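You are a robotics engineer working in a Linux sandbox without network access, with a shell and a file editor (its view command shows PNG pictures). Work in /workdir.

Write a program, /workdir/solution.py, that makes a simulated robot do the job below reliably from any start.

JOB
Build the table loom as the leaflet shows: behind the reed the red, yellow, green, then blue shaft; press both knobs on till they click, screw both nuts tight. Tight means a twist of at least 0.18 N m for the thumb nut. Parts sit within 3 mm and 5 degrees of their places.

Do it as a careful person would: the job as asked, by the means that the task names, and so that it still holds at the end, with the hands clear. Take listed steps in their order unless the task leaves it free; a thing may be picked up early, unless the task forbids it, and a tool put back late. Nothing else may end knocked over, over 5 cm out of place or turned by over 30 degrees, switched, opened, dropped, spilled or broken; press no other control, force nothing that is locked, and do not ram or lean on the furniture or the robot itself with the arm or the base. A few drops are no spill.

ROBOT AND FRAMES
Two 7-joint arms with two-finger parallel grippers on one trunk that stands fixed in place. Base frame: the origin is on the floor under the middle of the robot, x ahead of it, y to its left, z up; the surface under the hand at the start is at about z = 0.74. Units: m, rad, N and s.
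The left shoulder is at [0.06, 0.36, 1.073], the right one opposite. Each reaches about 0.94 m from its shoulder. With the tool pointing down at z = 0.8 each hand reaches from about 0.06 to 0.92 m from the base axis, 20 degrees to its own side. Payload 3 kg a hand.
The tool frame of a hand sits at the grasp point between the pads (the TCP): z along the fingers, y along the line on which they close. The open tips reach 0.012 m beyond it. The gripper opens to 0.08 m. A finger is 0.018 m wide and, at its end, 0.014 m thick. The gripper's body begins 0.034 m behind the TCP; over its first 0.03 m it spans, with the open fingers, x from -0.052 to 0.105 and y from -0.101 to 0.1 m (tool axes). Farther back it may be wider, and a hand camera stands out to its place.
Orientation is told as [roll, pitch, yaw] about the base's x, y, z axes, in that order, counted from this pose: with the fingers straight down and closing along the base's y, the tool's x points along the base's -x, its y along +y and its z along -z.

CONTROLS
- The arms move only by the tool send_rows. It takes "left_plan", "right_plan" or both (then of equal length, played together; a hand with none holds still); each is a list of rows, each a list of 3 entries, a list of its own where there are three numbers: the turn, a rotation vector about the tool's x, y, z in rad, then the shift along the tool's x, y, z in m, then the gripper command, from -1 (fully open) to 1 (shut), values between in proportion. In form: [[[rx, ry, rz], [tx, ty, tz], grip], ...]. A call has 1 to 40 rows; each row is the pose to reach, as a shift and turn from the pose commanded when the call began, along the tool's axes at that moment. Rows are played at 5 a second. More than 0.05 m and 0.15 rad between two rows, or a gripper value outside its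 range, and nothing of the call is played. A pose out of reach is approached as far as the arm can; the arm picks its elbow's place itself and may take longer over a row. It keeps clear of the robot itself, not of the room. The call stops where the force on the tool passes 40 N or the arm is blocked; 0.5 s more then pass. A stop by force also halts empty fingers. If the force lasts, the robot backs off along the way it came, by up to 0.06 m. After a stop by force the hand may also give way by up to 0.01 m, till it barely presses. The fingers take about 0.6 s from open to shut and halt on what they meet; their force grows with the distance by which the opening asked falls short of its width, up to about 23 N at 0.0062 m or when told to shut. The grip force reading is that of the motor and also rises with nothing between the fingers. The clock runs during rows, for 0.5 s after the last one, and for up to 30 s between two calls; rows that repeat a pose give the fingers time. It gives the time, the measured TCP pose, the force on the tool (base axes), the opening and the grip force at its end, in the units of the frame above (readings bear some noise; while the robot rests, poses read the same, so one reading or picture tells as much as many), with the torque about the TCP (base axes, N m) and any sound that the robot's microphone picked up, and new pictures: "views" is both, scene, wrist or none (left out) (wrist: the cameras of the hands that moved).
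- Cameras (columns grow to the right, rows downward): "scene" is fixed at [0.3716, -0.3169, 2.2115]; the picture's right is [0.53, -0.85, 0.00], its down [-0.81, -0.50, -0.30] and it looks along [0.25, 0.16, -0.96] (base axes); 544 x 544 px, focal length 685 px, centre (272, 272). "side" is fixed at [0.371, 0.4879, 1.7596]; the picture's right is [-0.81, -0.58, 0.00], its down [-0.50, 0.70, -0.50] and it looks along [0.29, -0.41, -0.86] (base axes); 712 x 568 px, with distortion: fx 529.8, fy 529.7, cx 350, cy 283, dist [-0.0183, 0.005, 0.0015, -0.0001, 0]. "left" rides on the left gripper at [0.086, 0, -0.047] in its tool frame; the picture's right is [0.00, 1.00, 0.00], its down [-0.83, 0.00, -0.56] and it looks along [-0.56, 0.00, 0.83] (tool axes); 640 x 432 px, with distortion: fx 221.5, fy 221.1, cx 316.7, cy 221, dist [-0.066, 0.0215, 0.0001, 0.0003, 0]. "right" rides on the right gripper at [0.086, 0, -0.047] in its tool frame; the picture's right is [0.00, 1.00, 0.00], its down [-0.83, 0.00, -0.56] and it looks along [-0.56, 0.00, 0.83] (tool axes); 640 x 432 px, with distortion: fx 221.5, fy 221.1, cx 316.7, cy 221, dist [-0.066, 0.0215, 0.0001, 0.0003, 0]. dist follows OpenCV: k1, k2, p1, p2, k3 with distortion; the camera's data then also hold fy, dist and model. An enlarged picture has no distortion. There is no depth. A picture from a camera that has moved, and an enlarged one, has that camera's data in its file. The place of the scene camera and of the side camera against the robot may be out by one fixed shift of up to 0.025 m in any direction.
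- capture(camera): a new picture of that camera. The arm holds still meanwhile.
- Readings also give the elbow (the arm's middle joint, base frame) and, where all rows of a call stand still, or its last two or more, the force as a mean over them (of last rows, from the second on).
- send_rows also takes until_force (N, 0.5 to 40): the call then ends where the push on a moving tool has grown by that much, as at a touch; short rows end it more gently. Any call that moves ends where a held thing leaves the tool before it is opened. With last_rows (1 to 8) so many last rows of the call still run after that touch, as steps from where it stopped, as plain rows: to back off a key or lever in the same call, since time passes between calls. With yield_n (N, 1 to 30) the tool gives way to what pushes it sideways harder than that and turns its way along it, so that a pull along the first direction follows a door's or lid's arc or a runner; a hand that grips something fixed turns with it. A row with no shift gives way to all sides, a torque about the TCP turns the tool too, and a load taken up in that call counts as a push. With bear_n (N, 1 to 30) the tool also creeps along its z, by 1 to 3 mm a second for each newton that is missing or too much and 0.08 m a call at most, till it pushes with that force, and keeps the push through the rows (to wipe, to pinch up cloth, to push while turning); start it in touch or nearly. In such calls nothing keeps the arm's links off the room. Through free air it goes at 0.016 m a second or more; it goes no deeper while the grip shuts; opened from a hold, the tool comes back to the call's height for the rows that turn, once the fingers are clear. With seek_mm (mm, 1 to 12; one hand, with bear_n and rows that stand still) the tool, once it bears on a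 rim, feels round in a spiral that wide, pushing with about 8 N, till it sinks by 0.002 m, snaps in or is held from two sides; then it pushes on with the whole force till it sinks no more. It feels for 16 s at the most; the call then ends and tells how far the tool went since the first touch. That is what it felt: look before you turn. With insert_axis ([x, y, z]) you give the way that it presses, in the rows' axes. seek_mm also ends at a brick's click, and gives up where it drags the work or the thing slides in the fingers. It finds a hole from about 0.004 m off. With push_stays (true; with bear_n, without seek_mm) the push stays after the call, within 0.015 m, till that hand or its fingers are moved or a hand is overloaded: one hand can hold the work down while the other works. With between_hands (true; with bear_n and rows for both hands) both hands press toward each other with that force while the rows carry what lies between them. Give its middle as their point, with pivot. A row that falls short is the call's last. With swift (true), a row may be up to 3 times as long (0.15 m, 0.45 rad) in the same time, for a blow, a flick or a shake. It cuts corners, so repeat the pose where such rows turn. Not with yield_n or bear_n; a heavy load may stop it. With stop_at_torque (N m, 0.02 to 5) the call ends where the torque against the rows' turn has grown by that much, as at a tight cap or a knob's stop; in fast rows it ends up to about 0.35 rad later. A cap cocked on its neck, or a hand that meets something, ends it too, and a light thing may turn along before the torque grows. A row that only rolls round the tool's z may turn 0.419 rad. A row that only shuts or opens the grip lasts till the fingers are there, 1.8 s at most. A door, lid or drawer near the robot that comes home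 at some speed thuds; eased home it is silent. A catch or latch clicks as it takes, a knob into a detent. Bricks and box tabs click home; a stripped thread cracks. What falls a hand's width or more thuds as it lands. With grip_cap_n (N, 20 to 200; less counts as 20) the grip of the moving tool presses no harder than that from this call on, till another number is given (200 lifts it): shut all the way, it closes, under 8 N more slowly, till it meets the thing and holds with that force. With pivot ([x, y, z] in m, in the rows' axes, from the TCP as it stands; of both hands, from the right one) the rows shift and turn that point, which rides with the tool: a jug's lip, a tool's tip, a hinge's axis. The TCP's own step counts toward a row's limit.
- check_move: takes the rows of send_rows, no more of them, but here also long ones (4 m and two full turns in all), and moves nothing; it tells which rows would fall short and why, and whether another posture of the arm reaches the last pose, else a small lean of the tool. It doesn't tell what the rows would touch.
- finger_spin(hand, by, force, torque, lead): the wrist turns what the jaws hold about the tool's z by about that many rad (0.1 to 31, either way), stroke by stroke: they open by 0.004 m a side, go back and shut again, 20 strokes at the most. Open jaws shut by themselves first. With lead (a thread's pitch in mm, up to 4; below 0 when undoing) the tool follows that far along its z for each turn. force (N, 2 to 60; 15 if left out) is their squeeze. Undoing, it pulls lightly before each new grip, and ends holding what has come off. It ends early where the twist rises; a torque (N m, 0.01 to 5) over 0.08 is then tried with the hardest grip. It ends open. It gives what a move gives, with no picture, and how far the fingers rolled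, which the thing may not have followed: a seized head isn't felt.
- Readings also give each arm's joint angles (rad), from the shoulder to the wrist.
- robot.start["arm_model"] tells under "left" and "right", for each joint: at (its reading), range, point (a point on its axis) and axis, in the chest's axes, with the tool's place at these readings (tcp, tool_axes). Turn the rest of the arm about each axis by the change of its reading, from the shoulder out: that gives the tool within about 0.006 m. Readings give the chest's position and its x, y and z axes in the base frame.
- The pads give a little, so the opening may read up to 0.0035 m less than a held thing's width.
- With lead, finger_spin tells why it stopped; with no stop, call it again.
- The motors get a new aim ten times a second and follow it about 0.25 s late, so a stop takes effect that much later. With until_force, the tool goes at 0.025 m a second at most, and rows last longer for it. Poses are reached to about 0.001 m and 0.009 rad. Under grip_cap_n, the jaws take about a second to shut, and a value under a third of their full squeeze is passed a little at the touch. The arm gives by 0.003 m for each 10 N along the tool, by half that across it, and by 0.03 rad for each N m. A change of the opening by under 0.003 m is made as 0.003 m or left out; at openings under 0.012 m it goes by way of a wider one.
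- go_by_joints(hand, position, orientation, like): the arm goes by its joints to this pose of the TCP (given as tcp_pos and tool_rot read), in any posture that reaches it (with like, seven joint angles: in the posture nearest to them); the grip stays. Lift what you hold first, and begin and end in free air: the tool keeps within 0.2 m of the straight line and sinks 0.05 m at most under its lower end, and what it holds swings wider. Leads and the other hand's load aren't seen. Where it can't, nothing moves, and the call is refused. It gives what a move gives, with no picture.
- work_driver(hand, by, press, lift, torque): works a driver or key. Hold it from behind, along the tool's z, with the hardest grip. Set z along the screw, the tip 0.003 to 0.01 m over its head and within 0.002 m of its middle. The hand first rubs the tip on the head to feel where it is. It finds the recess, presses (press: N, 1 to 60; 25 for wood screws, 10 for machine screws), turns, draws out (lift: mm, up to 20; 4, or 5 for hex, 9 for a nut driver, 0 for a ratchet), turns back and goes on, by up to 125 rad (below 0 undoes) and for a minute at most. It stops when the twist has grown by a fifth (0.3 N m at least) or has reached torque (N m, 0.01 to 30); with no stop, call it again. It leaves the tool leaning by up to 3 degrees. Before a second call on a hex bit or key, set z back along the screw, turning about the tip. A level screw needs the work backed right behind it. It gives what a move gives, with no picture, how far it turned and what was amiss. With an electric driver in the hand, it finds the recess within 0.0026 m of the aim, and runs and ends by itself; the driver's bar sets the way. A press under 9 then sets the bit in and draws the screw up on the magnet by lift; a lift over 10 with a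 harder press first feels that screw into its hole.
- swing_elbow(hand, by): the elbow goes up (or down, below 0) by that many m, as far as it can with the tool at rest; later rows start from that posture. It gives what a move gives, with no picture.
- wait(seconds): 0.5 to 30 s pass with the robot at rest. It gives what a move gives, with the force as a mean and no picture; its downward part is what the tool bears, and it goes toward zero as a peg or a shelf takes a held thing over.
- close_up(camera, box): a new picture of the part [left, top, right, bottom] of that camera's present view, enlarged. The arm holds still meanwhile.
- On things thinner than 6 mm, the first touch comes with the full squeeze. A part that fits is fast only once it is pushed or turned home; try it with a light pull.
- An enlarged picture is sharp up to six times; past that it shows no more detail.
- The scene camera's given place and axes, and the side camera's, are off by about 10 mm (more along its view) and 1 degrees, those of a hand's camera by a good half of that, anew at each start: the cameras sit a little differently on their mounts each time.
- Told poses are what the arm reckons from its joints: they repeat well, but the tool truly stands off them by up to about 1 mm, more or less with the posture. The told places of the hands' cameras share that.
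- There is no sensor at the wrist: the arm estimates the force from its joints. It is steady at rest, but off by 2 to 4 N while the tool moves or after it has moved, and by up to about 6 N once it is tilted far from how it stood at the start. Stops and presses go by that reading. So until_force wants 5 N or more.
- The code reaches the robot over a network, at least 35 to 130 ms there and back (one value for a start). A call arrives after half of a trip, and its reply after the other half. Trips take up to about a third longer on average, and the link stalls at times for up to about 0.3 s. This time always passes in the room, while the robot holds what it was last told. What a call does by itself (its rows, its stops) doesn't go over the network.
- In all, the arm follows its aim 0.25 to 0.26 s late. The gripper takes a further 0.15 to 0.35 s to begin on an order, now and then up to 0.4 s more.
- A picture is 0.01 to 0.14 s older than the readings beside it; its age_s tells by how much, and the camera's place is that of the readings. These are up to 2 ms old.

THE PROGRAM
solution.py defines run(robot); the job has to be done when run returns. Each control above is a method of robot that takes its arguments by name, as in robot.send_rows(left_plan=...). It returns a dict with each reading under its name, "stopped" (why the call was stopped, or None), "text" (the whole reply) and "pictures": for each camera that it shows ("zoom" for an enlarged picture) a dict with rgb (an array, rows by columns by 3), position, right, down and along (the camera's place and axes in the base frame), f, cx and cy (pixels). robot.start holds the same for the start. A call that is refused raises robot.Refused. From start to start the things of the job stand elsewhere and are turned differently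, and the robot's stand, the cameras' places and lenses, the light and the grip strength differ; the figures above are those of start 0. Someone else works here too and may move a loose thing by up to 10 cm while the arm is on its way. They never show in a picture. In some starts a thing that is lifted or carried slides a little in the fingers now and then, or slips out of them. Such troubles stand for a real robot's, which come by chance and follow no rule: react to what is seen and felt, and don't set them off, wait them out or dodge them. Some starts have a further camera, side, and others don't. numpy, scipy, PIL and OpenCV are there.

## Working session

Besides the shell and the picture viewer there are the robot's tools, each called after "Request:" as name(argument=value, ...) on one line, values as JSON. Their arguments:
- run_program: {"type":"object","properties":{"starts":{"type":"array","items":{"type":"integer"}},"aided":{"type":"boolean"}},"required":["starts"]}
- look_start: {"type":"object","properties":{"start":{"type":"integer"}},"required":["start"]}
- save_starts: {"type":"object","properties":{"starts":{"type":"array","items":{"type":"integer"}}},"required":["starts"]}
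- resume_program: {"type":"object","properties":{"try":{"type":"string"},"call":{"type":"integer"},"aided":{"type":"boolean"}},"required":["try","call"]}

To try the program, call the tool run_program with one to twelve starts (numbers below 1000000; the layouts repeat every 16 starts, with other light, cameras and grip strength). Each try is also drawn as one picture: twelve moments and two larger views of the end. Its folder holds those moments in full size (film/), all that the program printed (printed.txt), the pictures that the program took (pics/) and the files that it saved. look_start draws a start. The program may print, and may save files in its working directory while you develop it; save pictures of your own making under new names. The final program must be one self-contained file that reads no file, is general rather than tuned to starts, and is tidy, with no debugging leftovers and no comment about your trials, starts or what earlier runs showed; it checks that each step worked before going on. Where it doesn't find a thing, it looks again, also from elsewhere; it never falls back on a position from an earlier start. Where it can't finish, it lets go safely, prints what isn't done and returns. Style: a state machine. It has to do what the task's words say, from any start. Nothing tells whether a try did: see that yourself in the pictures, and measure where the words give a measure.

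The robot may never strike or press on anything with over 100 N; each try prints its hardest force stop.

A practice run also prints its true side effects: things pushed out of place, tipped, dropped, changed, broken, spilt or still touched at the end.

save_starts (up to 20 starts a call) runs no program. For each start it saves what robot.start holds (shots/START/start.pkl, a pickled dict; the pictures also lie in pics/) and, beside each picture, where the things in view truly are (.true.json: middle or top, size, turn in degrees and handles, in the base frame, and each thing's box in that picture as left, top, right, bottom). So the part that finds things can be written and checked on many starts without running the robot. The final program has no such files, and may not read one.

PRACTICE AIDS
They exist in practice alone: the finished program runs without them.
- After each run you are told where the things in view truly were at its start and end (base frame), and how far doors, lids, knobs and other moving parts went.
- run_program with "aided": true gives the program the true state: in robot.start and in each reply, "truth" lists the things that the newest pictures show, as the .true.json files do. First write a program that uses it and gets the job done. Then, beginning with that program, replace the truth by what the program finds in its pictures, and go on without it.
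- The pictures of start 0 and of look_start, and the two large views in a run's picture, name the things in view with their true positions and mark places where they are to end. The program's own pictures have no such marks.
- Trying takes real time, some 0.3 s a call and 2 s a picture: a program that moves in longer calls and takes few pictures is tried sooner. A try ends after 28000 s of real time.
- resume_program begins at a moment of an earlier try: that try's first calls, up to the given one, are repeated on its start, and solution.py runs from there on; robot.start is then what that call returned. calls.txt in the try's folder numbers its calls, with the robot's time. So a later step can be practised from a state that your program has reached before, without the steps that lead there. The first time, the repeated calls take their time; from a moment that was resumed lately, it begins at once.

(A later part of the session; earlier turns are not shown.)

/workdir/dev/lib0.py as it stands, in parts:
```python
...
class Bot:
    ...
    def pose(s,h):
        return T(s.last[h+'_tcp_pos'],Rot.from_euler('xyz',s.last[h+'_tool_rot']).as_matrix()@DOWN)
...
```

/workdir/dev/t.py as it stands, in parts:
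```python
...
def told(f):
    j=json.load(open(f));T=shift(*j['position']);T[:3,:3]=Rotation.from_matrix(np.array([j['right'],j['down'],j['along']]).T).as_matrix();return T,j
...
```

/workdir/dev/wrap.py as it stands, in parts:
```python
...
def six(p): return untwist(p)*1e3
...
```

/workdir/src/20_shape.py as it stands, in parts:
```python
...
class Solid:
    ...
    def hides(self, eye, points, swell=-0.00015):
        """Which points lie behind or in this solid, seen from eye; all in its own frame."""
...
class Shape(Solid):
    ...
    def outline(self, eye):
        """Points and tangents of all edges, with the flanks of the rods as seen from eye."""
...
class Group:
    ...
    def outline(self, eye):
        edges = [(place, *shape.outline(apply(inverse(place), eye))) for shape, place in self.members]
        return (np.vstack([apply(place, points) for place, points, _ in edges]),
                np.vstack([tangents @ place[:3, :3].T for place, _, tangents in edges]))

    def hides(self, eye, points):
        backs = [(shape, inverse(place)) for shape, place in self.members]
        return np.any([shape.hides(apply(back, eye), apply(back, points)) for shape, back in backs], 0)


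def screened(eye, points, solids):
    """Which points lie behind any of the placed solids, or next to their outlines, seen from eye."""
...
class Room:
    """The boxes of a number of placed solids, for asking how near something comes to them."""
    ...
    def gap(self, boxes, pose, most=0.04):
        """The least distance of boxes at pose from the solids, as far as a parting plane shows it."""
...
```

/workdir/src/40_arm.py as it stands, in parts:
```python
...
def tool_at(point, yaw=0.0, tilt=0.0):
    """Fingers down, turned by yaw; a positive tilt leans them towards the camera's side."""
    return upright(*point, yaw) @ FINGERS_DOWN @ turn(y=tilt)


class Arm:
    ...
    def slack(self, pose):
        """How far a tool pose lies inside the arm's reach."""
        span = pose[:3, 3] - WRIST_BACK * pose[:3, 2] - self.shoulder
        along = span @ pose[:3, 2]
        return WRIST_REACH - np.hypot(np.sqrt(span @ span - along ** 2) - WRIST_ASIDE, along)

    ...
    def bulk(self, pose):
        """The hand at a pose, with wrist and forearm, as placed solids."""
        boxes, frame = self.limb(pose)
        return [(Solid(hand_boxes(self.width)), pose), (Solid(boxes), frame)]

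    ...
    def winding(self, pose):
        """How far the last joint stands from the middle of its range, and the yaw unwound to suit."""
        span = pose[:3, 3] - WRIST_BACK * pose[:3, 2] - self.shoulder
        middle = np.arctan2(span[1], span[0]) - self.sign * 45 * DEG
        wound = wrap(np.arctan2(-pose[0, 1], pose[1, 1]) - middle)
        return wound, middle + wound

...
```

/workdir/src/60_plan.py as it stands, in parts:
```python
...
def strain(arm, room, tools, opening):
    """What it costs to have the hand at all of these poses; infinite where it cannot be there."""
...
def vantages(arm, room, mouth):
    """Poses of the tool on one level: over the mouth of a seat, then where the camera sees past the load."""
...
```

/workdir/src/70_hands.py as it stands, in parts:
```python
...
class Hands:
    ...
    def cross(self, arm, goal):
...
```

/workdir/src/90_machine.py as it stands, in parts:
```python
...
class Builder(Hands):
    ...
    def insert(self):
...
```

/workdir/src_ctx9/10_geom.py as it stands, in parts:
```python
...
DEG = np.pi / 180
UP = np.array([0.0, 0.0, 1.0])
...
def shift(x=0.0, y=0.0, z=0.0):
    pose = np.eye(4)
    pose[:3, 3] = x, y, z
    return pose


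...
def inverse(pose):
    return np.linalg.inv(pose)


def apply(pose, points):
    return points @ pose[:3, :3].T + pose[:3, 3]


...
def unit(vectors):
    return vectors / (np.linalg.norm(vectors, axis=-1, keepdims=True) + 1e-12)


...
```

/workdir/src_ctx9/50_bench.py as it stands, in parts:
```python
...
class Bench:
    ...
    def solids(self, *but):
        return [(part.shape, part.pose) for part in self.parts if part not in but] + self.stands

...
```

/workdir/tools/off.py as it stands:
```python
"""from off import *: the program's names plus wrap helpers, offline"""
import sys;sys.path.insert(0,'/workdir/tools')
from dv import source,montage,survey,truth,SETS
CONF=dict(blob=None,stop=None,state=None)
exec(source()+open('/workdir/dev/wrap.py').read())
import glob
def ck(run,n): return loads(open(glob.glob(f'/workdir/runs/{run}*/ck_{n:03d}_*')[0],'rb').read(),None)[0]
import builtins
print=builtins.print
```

```bash
cd /workdir && awk '/^\[61\]/,/^\[76\]/' runs/045_start1010/log.txt | cut -c1-160 | grep -v "   aim"; ls runs/045_start1010/ | grep ov_3[12345]; sed -n '562,566p;586,596p' runs/045_start1010/calls.txt | cut -c1-300
```

```text
[61] sight c310 t512 back beam r
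   sight 0.97 [ 0.3  1.8  0.2 -0.   0.   1.1]
[62] take c314 t519 
   take 16.00 False [-0.   0.3  0.6 -2.6 -3.   2.4] [-0.7  2.2 -2.1]
[63] carry c317 t526 
   carry 16.00
[64] aim c319 t532 
   watch 0.87 [-0.5 -0.2  0.1  1.7  0.9  1.4]
   held 0.98 [-7.1  0.1 -0.6 -0.  15.8 -4. ]
   base 0.86 [-0.7 -0.1  0.1 -2.1  1.4  3.1]
   host 0.93 [-0.1  0.1 -0.3  0.3  1.6  1.1]
   host 0.42 [ 0.   0.  -0.  -1.5  0.  -0.4]
   goal [-0.   0.2 -0.1  0.  -0.   1.4]
   watch 0.88 [ 0.1 -0.2  0.1  4.2 -0.6 -1.1]
   held 0.95 [ 0.1  0.  -0.3 -0.   4.1  1.1]
[65] insert c334 t544 
   over [ 0.1 -0.4 12.5 -3.3 -7.8 -5.8]
   watch 0.90 [ 0.1 -0.   0.1  3.6 -0.8 -1.3]
   held 0.97 [ 1.3  0.1  0.5 -0.1 10.8  1.1]
   sink [ 1.5 -0.   5.7 -3.2 14.1 -2.4] [7.6 3.8] [-2.5  2.2  1.7]
[66] aim c340 t550 
   watch 0.87 [ 0.1 -0.   0.   4.  -0.6 -1.2]
   held 0.89 [-0.1 -0.   0.2  0.2 -3.5 -0.4]
   base 0.90 [-0.1 -0.3 -0.3  0.2  0.   0.4]
   host 0.93 [-0.1  0.  -0.3 -0.3  1.3  0.9]
   host 0.48 [ 0.1  0.1 -0.  -3.   0.1 -0.8]
   goal [ 0.2 -0.  -0.1  0.   0.  -0.6]
   watch 0.87 [ 0.5 -0.1  0.1  3.2 -0.4 -2.3]
   held 0.92 [-0.   0.1 -0.1  0.2  2.1  1.4]
[67] insert c354 t559 
   over [-0.1 -0.2 12.3  1.1  3.6  0.7]
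   watch 0.89 [ 0.1  0.4  0.5  3.8 -0.7 -1.5]
   held 0.98 [ 0.2  0.1 -0.2  0.1  3.5  2.2]
   sink [ 0.1  0.1  5.8  0.6 13.4  1.6] [7.6 4. ] [2.2 0.8 1.5]
[68] insert c359 t564 
   over [ 0.8  0.3 12.6 -7.5  0.   5.7]
   watch 0.87 [ 0.1  0.3  0.4  4.1 -0.7 -1. ]
   held 0.99 [ 0.1 -0.  -0.1 -0.   3.6 -0.2]
   sink [ 0.8  0.2  5.6 -5.  12.2  1.9] [7.2 3.9] [-0.8  1.8  1.1]
   watch 0.87 [ 0.1  0.4  0.4  4.1 -0.7 -1.1]
   held 0.97 [ 0.   0.   0.  -0.   1.5 -0.2]
   sink [ 1.1  0.2  5.6 -4.  12.4  1.7] [7.2 3.9] [-1.1  2.6 -2.6]
[69] insert c367 t570 
   over [-0.8 -0.3 13.2 -2.8 -2.9  1.6]
   watch 0.89 [ 0.1  0.3  0.4  3.9 -0.8 -1.5]
   held 0.95 [0.1 0.  0.  0.1 2.9 0.8]
   sink [-0.8 -0.1  5.6 -1.1  8.   2.5] [6.7 4.5] [0.9 1.9 2.5]
   watch 0.89 [ 0.   0.4  0.4  3.6 -0.7 -1.7]
   held 0.94 [ 0.1  0.  -0.   0.1  3.6  0.2]
   sink [-0.6 -0.   5.5 -1.3 10.5  2.5] [6.9 4.1] [-0.7  2.4 -0.6]
[70] insert c375 t575 
   over [-0.1  0.5 12.8 -0.7  4.6  4. ]
   watch 0.90 [-0.1  0.1  0.5  3.7 -0.8 -2.1]
   held 0.96 [ 0.  -0.1  0.  -0.1  2.5 -0.5]
   sink [-0.5  0.7  5.4  1.2 10.1  1. ] [6.8 4.1] [2.  0.9 1.3]
   watch 0.88 [-0.   0.2  0.4  3.8 -0.7 -1.8]
   held 0.96 [ 0.  -0.   0.1 -0.1  1.3 -0.9]
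   sink [-0.4  0.7  5.5  0.  11.   0.2] [7. 4.] [ 0.4  0.9 -1.1]
[71] aim c384 t582 
   watch 0.87 [ 0.2 -0.1  0.3  3.5 -0.7 -2.3]
   held 0.93 [-0.1 -0.   0.3  0.1 -2.8 -1. ]
   base 0.86 [ 0.   0.1  0.1  2.2  0.6 -1.4]
   host 0.94 [ 0.   0.1 -0.1  0.3  0.1  1.1]
   host 0.53 [ 0.1  0.1 -0.  -3.6  0.1 -1. ]
   goal [ 0.2 -0.  -0.  -0.  -0.  -0.6]
   watch 0.88 [ 0.1 -0.   0.3  1.8 -1.1 -0.5]
   held 0.94 [-1.  -0.   0.5  0.1  4.  -1.2]
[72] insert c398 t590 
   over [-0.4 -1.1 14.2 -1.3 10.3 -4.4]
   watch 0.88 [ 0.4  0.   0.1  0.2 -1.7 -2. ]
   held 0.93 [ 0.1  0.2 -0.2  0.1  3.3  2.9]
   sink [-0.  -0.6  5.7  0.7 13.5  0.4] [7.6 3.9] [-4.7  1.   4.9]
[73] insert c404 t597 
   over [ 0.9  0.5 13.1  1.6  2.6  4.6]
   watch 0.88 [-0.3  0.2  0.6  1.8 -1.9 -0.3]
   held 0.93 [ 0.  -0.   0.  -0.   1.1 -0.1]
   sink [1.2 0.6 6.3 1.3 7.1 2.2] [7.3 5.3] [5.  1.  0.1]
   watch 0.90 [-0.3  0.2  0.6  1.6 -1.2 -0.8]
   held 0.96 [ 0.1  0.1 -0.   0.   2.4  1.2]
   sink [ 1.6  0.4  5.5  1.2 11.6  3.7] [7.  3.9] [ 1.1  1.1 -0.8]
[74] insert c414 t604 
   over [ 1.  -0.7 13.9 -1.2  7.1 -0.5]
   watch 0.89 [ 0.3  0.   0.3  0.8 -2.  -1.3]
   held 0.97 [ 0.1 -0.   0.  -0.1  2.4  0.2]
   sink [ 1.1 -0.3  5.3  1.8  9.   2.1] [6.5 4.1] [-3.6  0.4  2.4]
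   watch 0.89 [ 0.2  0.1  0.3  1.  -1.7 -1.5]
   held 0.98 [0.  0.  0.1 0.  2.1 0.4]
   sink [ 1.1 -0.4  5.3  1.2  9.5  2.9] [6.6 4.1] [-0.3  1.4 -1. ]
[75] insert c422 t610 
   over [-0.7  0.5 12.5 -3.3 -1.5  5.5]
   watch 0.89 [-0.1  0.   0.4  1.3 -1.4 -0.9]
   held 0.94 [-0.  -0.1  0.1 -0.   0.1 -0.6]
   sink [-1.1  0.4  5.5 -2.8  5.   3.2] [6.2 4.8] [3.4 1.8 1.6]
   watch 0.89 [ 0.  -0.1  0.4  1.4 -1.4 -0.8]
   held 0.94 [-0.   0.   0.1  0.   1.3 -0.6]
   sink [-0.8  0.4  5.5 -0.7  7.7  3.2] [6.5 4.5] [-1.7  1.4  0. ]
[76] aim c431 t616 
ov_314_sight.jpg
ov_323_held.jpg
ov_331_aim.jpg
ov_334_held.jpg
ov_338_held.jpg
ov_343_held.jpg
ov_351_aim.jpg
ov_354_held.jpg
ov_358_held.jpg
562 718.5 s send_rows
563 720.4 s send_rows
564 724.6 s send_rows
565 725.7 s send_rows
566 730.9 s send_rows
586 770.7 s send_rows
587 775.0 s send_rows
588 779.9 s send_rows
589 781.7 s send_rows
590 782.5 s send_rows
591 783.6 s send_rows
592 784.4 s send_rows
593 789.3 s send_rows
594 791.1 s send_rows
595 792.1 s send_rows
596 797.2 s send_rows
```

View /workdir/runs/045_start1010/ov_358_held.jpg

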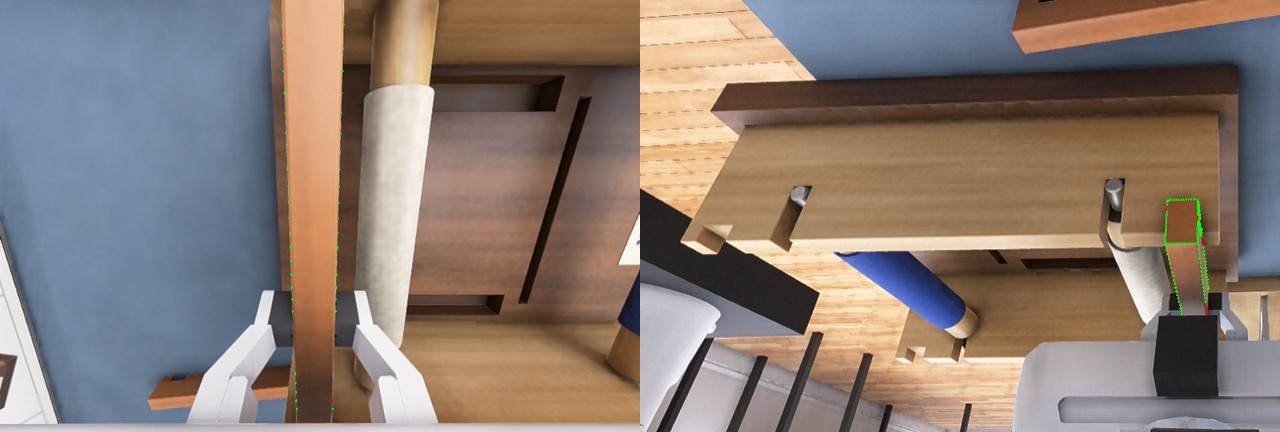

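View /workdir/runs/045_start1010/ov_351_aim.jpg

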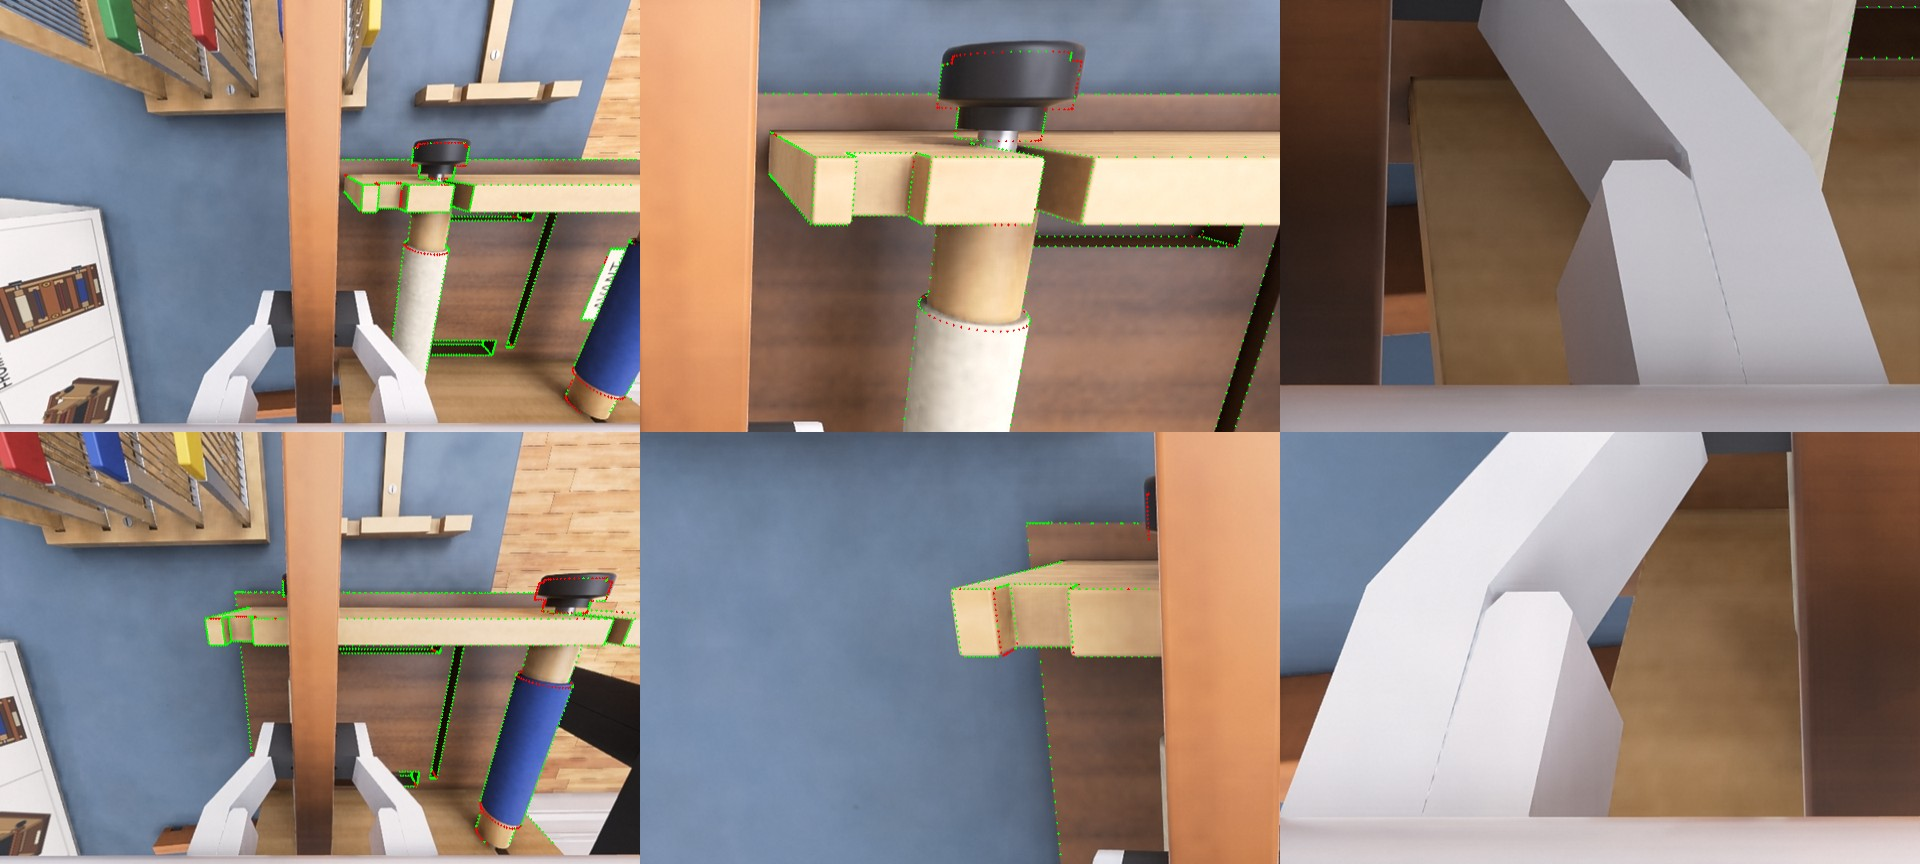

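```bash
cd /workdir && cat > dev/w2.py <<'EOF'
import sys;sys.path.insert(0,'/workdir/tools')
from off import *
b=ck('045_start1010',64);m=b.move;w=m.arm;arm=w.other;bench=b.bench;part=m.part;goal=m.goal
mouth=m.goal@shift(z=m.seat.depth)
over,*aside=vantages(w,b.bench.room(m.part),mouth);tools=[m.goal@inverse(w.held),over,*aside]
print(six(m.grip),[t[:3,3].round(3).tolist() for t in tools])
shape=part.shape
worker = [solid for tool in tools for solid in arm.other.bulk(tool)]
room, near = bench.room(part), Room(worker)
covers = bench.solids(part) + worker[:2]
for azimuth, height in itertools.product(np.arange(35, 100, 15) * DEG, (0.15, 0.28)):
    tool = tool_at((0, 0, 0), -arm.sign * azimuth, -25 * DEG)
    eye = apply(goal, shape.bounds.mean(0)) + 0.38 * tool[:3, 0] * (1 - UP) / np.cos(25 * DEG) + height * UP
    tool = shift(*eye - (tool @ arm.lens)[:3, 3]) @ tool
    own = arm.bulk(tool)
    local = apply(inverse(goal), eye)
    points, tangents = shape.outline(local)
    seen = ~shape.hides(local, points) & ~screened(eye, apply(goal, points), covers)
    worth = seen * unit(np.cross(tangents, points - local))[:, 0] ** 2
    print(round(azimuth/DEG),height,'%.2f'%strain(arm, room, [tool], arm.width),[(round(room.gap(s.boxes,at),3),round(near.gap(s.boxes,at,.2),3)) for s,at in own],[np.sqrt(worth[side * points[:, 0] > 0].sum()).round(1) for side in (-1, 1)])
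EOF
OMP_NUM_THREADS=1 python3 dev/w2.py; grep -n "TEXT" runs/045_start1010/log.txt | cut -c1-250 | head; ls runs/045_start1010 | grep -v "^ck_\|held" | head -70 | tr '\n' ' '; tail -20 runs/045_start1010/printed.txt | cut -c1-200
```

```text
[   20.      0.     19.     -0.  -2792.5    -0. ] [[0.743, -0.144, 0.852], [0.743, -0.144, 0.897], [0.786, -0.235, 0.897], [0.696, -0.233, 0.897]]
35 0.15 0.25 [(0.04, np.float64(0.036)), (0.04, np.float64(0.127))] [np.float64(2.4), np.float64(7.0)]
35 0.28 0.25 [(0.04, np.float64(0.01)), (0.04, np.float64(0.099))] [np.float64(3.1), np.float64(7.3)]
50 0.15 0.25 [(0.04, np.float64(0.068)), (0.04, np.float64(0.133))] [np.float64(0.0), np.float64(6.0)]
50 0.28 0.25 [(0.04, np.float64(0.057)), (0.04, np.float64(0.141))] [np.float64(0.0), np.float64(6.5)]
65 0.15 0.25 [(0.04, np.float64(0.076)), (0.04, np.float64(0.128))] [np.float64(0.0), np.float64(4.6)]
65 0.28 0.25 [(0.04, np.float64(0.071)), (0.04, np.float64(0.167))] [np.float64(0.0), np.float64(5.3)]
80 0.15 0.25 [(0.04, np.float64(0.079)), (0.04, np.float64(0.095))] [np.float64(0.0), np.float64(3.1)]
80 0.28 0.25 [(0.04, np.float64(0.073)), (0.04, np.float64(0.186))] [np.float64(0.0), np.float64(4.1)]
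95 0.15 0.28 [(0.04, np.float64(0.085)), (0.04, np.float64(0.099))] [np.float64(0.0), np.float64(2.6)]
95 0.28 0.49 [(0.04, np.float64(0.079)), (0.04, np.float64(0.194))] [np.float64(0.0), np.float64(3.7)]
163:   TEXT send_rows ['heard: snap']
188:   TEXT send_rows ['heard: snap']
calls.txt drop_573.pkl film film.png log.txt log_end.txt ov_048_stock.jpg ov_052_sight.jpg ov_064_found base.jpg ov_068_sight.jpg ov_081_found base.jpg ov_087_sight.jpg ov_104_aim.jpg ov_121_examine.jpg ov_127_sight.jpg ov_144_aim.jpg ov_162_examine.jpg ov_168_sight.jpg ov_186_aim.jpg ov_203_examine.jpg ov_208_sight.jpg ov_225_aim.jpg ov_241_examine.jpg ov_245_sight.jpg ov_254_brace.jpg ov_259_stub.jpg ov_283_sight.jpg ov_291_brace.jpg ov_296_stub.jpg ov_314_sight.jpg ov_331_aim.jpg ov_351_aim.jpg ov_395_aim.jpg ov_442_aim.jpg ov_494_aim.jpg ov_539_aim.jpg ov_556_examine.jpg ov_561_sight.jpg ov_573_around.jpg ov_579_search.jpg ov_584_sight.jpg pics printed.txt solution.py Setback: the fingers met something on their way to the beam
Setback: the fingers met something on their way to the beam
Setback: the left hand did not get to its place: out of reach
Setback: the left hand did not get to its place: out of reach
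Setback: the left hand did not get to its place: out of reach
Setback: the left hand did not get to its place: out of reach
Setback: the left hand did not get to its place: out of reach
Setback: the left hand did not get to its place: out of reach
Setback: the left hand did not get to its place: out of reach
Not done: front beam, left post, right post, red shaft, yellow shaft, green shaft, blue shaft, castle top, left nut, right nut, reed, reed cap
```

```bash
cd /workdir && cat > dev/w3.py <<'EOF'
import sys;sys.path.insert(0,'/workdir/tools')
from off import *
np.set_printoptions(precision=3)
for n in (92,93,98,99):
    b=ck('045_start1010',n);m=b.move;arm=m.arm
    t=m.tool()
    print(n,'tool',t[:3,3],'z',t[:3,2],'y',t[:3,1],'at',arm.pose[:3,3],six(inverse(t)@arm.pose).round(1),'F',arm.force,'slack',arm.slack(t),'wind',arm.winding(t)[0]/DEG,'open',m.opening,arm.width,'grip',six(m.grip).round())
    print('   ',arm.told[-900:].replace('\n',' | ')[:900] if n in(93,99) else '')
b=ck('045_start1010',102);print(b.arms[0].told[-2600:])
EOF
OMP_NUM_THREADS=1 python3 dev/w3.py
```

```text
92 tool [0.795 0.033 0.758] z [ 0.172  0.019 -0.985] y [-0.106  0.994  0.   ] at [0.747 0.029 0.827] [ 35.9   0.8 -76.1  -0.8 315.7  -1.4] F [2.6 3.1 0.3] slack 0.016932794530850948 wind 76.41659375492056 open 0.034 0.034 grip [   0.    0.   19.    0. 2967.    0.]
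    
93 tool [0.795 0.033 0.758] z [ 0.172  0.019 -0.985] y [-0.106  0.994  0.   ] at [0.761 0.028 0.823] [ 23.4  -1.7 -70.3  28.6 226.4   2.4] F [2.5 3.3 0.4] slack 0.016932794530850948 wind 76.41659375492056 open 0.034 0.034 grip [   0.    0.   19.    0. 2967.    0.]
    .028, 0.052, 0.101] | left_ft_force: [2.5, 3.3, 0.4] | left_wrist_torque: [-0.45, 0.43, 0.11] | left_gripper_width: 0.034 | left_finger_force: 0.0 | left_joint angles: [0.576, 1.105, -0.258, 0.984, 0.314, 1.117, 0.412] | left_elbow: [0.338, 0.2039, 1.144] | right_tcp_pos: [0.36, -0.5005, 1.0984] | right_tool_rot: [0.007, -0.002, 0.004] | right_ft_force: [0.8, 2.3, -2.7] | right_wrist_torque: [-0.12, 0.22, 0.11] | right_gripper_width: 0.023 | right_finger_force: 0.0 | right_joint angles: [-1.075, -0.833, 0.532, 2.63, 0.407, 1.297, -0.82] | right_elbow: [0.0079, -0.1762, 1.3379] | left joints allow a turn about the tool's z of: [4.363, -1.745] | chest position: [-0.0001, 0.0002, 1.0729] | chest axes: [[1.0, 0.0, 0.0001], [0.0, 1.0, -0.0001], [-0.0001, 0.0001, 1.0]] | stopped in row 2 (left hand): the force on the tool changed by as much as was asked; the commanded pose now lies on the row'
98 tool [0.795 0.033 0.758] z [ 0.172  0.018 -0.985] y [-0.107  0.994 -0.   ] at [0.747 0.025 0.828] [ 36.1  -3.4 -77.    3.8 313.2   1.4] F [2.7 0.2 0.5] slack 0.017035836329552412 wind 76.42394404105053 open 0.034 0.034 grip [   0.    0.   19.    0. 2967.    0.]
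    
99 tool [0.795 0.033 0.758] z [ 0.172  0.018 -0.985] y [-0.107  0.994 -0.   ] at [0.759 0.024 0.824] [ 24.7  -4.9 -71.2  18.4 228.    6.7] F [2.  1.6 2.9] slack 0.017035836329552412 wind 76.42394404105053 open 0.034 0.034 grip [   0.    0.   19.    0. 2967.    0.]
     | left_tool_rot: [-0.018, 0.054, 0.098] | left_ft_force: [2.0, 1.6, 2.9] | left_wrist_torque: [-0.19, 0.13, 0.14] | left_gripper_width: 0.034 | left_finger_force: 0.1 | left_joint angles: [0.855, 1.292, -0.88, 0.922, 0.93, 1.293, 0.237] | left_elbow: [0.317, 0.1619, 1.1102] | right_tcp_pos: [0.36, -0.5006, 1.0983] | right_tool_rot: [0.007, -0.002, 0.004] | right_ft_force: [1.1, 1.5, -1.3] | right_wrist_torque: [-0.21, 0.24, 0.01] | right_gripper_width: 0.023 | right_finger_force: 0.1 | right_joint angles: [-1.072, -0.831, 0.529, 2.632, 0.405, 1.295, -0.817] | right_elbow: [0.008, -0.177, 1.339] | left joints allow a turn about the tool's z of: [4.014, -1.745] | chest position: [-0.0, 0.0001, 1.0729] | chest axes: [[1.0, 0.0, 0.0], [0.0, 1.0, 0.0], [0.0, 0.0, 1.0]] | stopped in row 2 (left hand): the force on the tool changed by as much as was asked; the commanded pose now lies on the ro
.859, -1.225, -1.613, 1.084, -1.246, 1.693, -2.292]
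left_elbow: [0.3701, 0.364, 1.1769]
left hand out of reach, approached as far as the arm can: row 1 (row 1: joint 1 at its end (1 is at the shoulder); short by 0.021 m and 0.105 rad)
right_tcp_pos: [0.3601, -0.5007, 1.0983]
right_tool_rot: [0.007, -0.002, 0.004]
right_ft_force: [0.0, 0.4, -1.5]
right_wrist_torque: [0.03, 0.19, 0.14]
right_gripper_width: 0.023
right_finger_force: 0.1
right_joint angles: [-1.07, -0.831, 0.529, 2.632, 0.403, 1.295, -0.817]
right_elbow: [0.0079, -0.1781, 1.3389]
left joints allow a turn about the tool's z of: [1.222, -4.363]
chest position: [0.0001, 0.0001, 1.0729]
chest axes: [[1.0, 0.0, -0.0001], [0.0, 1.0, 0.0], [0.0001, 0.0, 1.0]]t: 783.6
left_tcp_pos: [0.7475, 0.0783, 1.043]
left_tool_rot: [-0.002, 0.0, -3.114]
left_ft_force: [1.2, 2.8, 1.0]
left_wrist_torque: [-0.33, 0.07, 0.09]
left_gripper_width: 0.034
left_finger_force: 0.1
left_joint angles: [2.864, -1.227, -1.614, 1.075, -1.248, 1.695, -2.302]
left_elbow: [0.3701, 0.362, 1.1759]
left hand out of reach, approached as far as the arm can: row 2 (row 2: joint 1 at its end (1 is at the shoulder); short by 0.011 m and 0.105 rad)
right_tcp_pos: [0.36, -0.5007, 1.0983]
right_tool_rot: [0.007, -0.002, 0.004]
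right_ft_force: [-0.1, 0.2, -1.5]
right_wrist_torque: [0.04, 0.18, 0.15]
right_gripper_width: 0.023
right_finger_force: 0.0
right_joint angles: [-1.07, -0.831, 0.529, 2.632, 0.403, 1.295, -0.817]
right_elbow: [0.0079, -0.1781, 1.3389]
left joints allow a turn about the tool's z of: [1.222, -4.363]
chest position: [-0.0, 0.0001, 1.0729]
chest axes: [[1.0, 0.0, 0.0], [0.0, 1.0, 0.0], [0.0, 0.0, 1.0]]t: 784.4
left_tcp_pos: [0.7475, 0.0784, 1.0431]
left_tool_rot: [0.0, 0.002, -3.114]
left_ft_force: [1.3, 2.7, 1.0]
left_wrist_torque: [-0.33, 0.08, 0.09]
left_gripper_width: 0.034
left_finger_force: 0.1
left_joint angles: [2.864, -1.227, -1.614, 1.077, -1.248, 1.695, -2.302]
left_elbow: [0.3701, 0.362, 1.1759]
left hand out of reach, approached as far as the arm can: row 1 (row 1: joint 1 at its end (1 is at the shoulder); short by 0.019 m and 0.105 rad)
right_tcp_pos: [0.36, -0.5006, 1.0983]
right_tool_rot: [0.007, -0.002, 0.004]
right_ft_force: [-0.2, 0.3, -1.6]
right_wrist_torque: [0.04, 0.16, 0.14]
right_gripper_width: 0.023
right_finger_force: 0.0
right_joint angles: [-1.07, -0.831, 0.529, 2.632, 0.403, 1.295, -0.817]
right_elbow: [0.0079, -0.1781, 1.3389]
left joints allow a turn about the tool's z of: [1.222, -4.363]
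chest position: [-0.0, 0.0001, 1.0729]
chest axes: [[1.0, 0.0, 0.0], [0.0, 1.0, 0.0], [0.0, 0.0, 1.0]]
```

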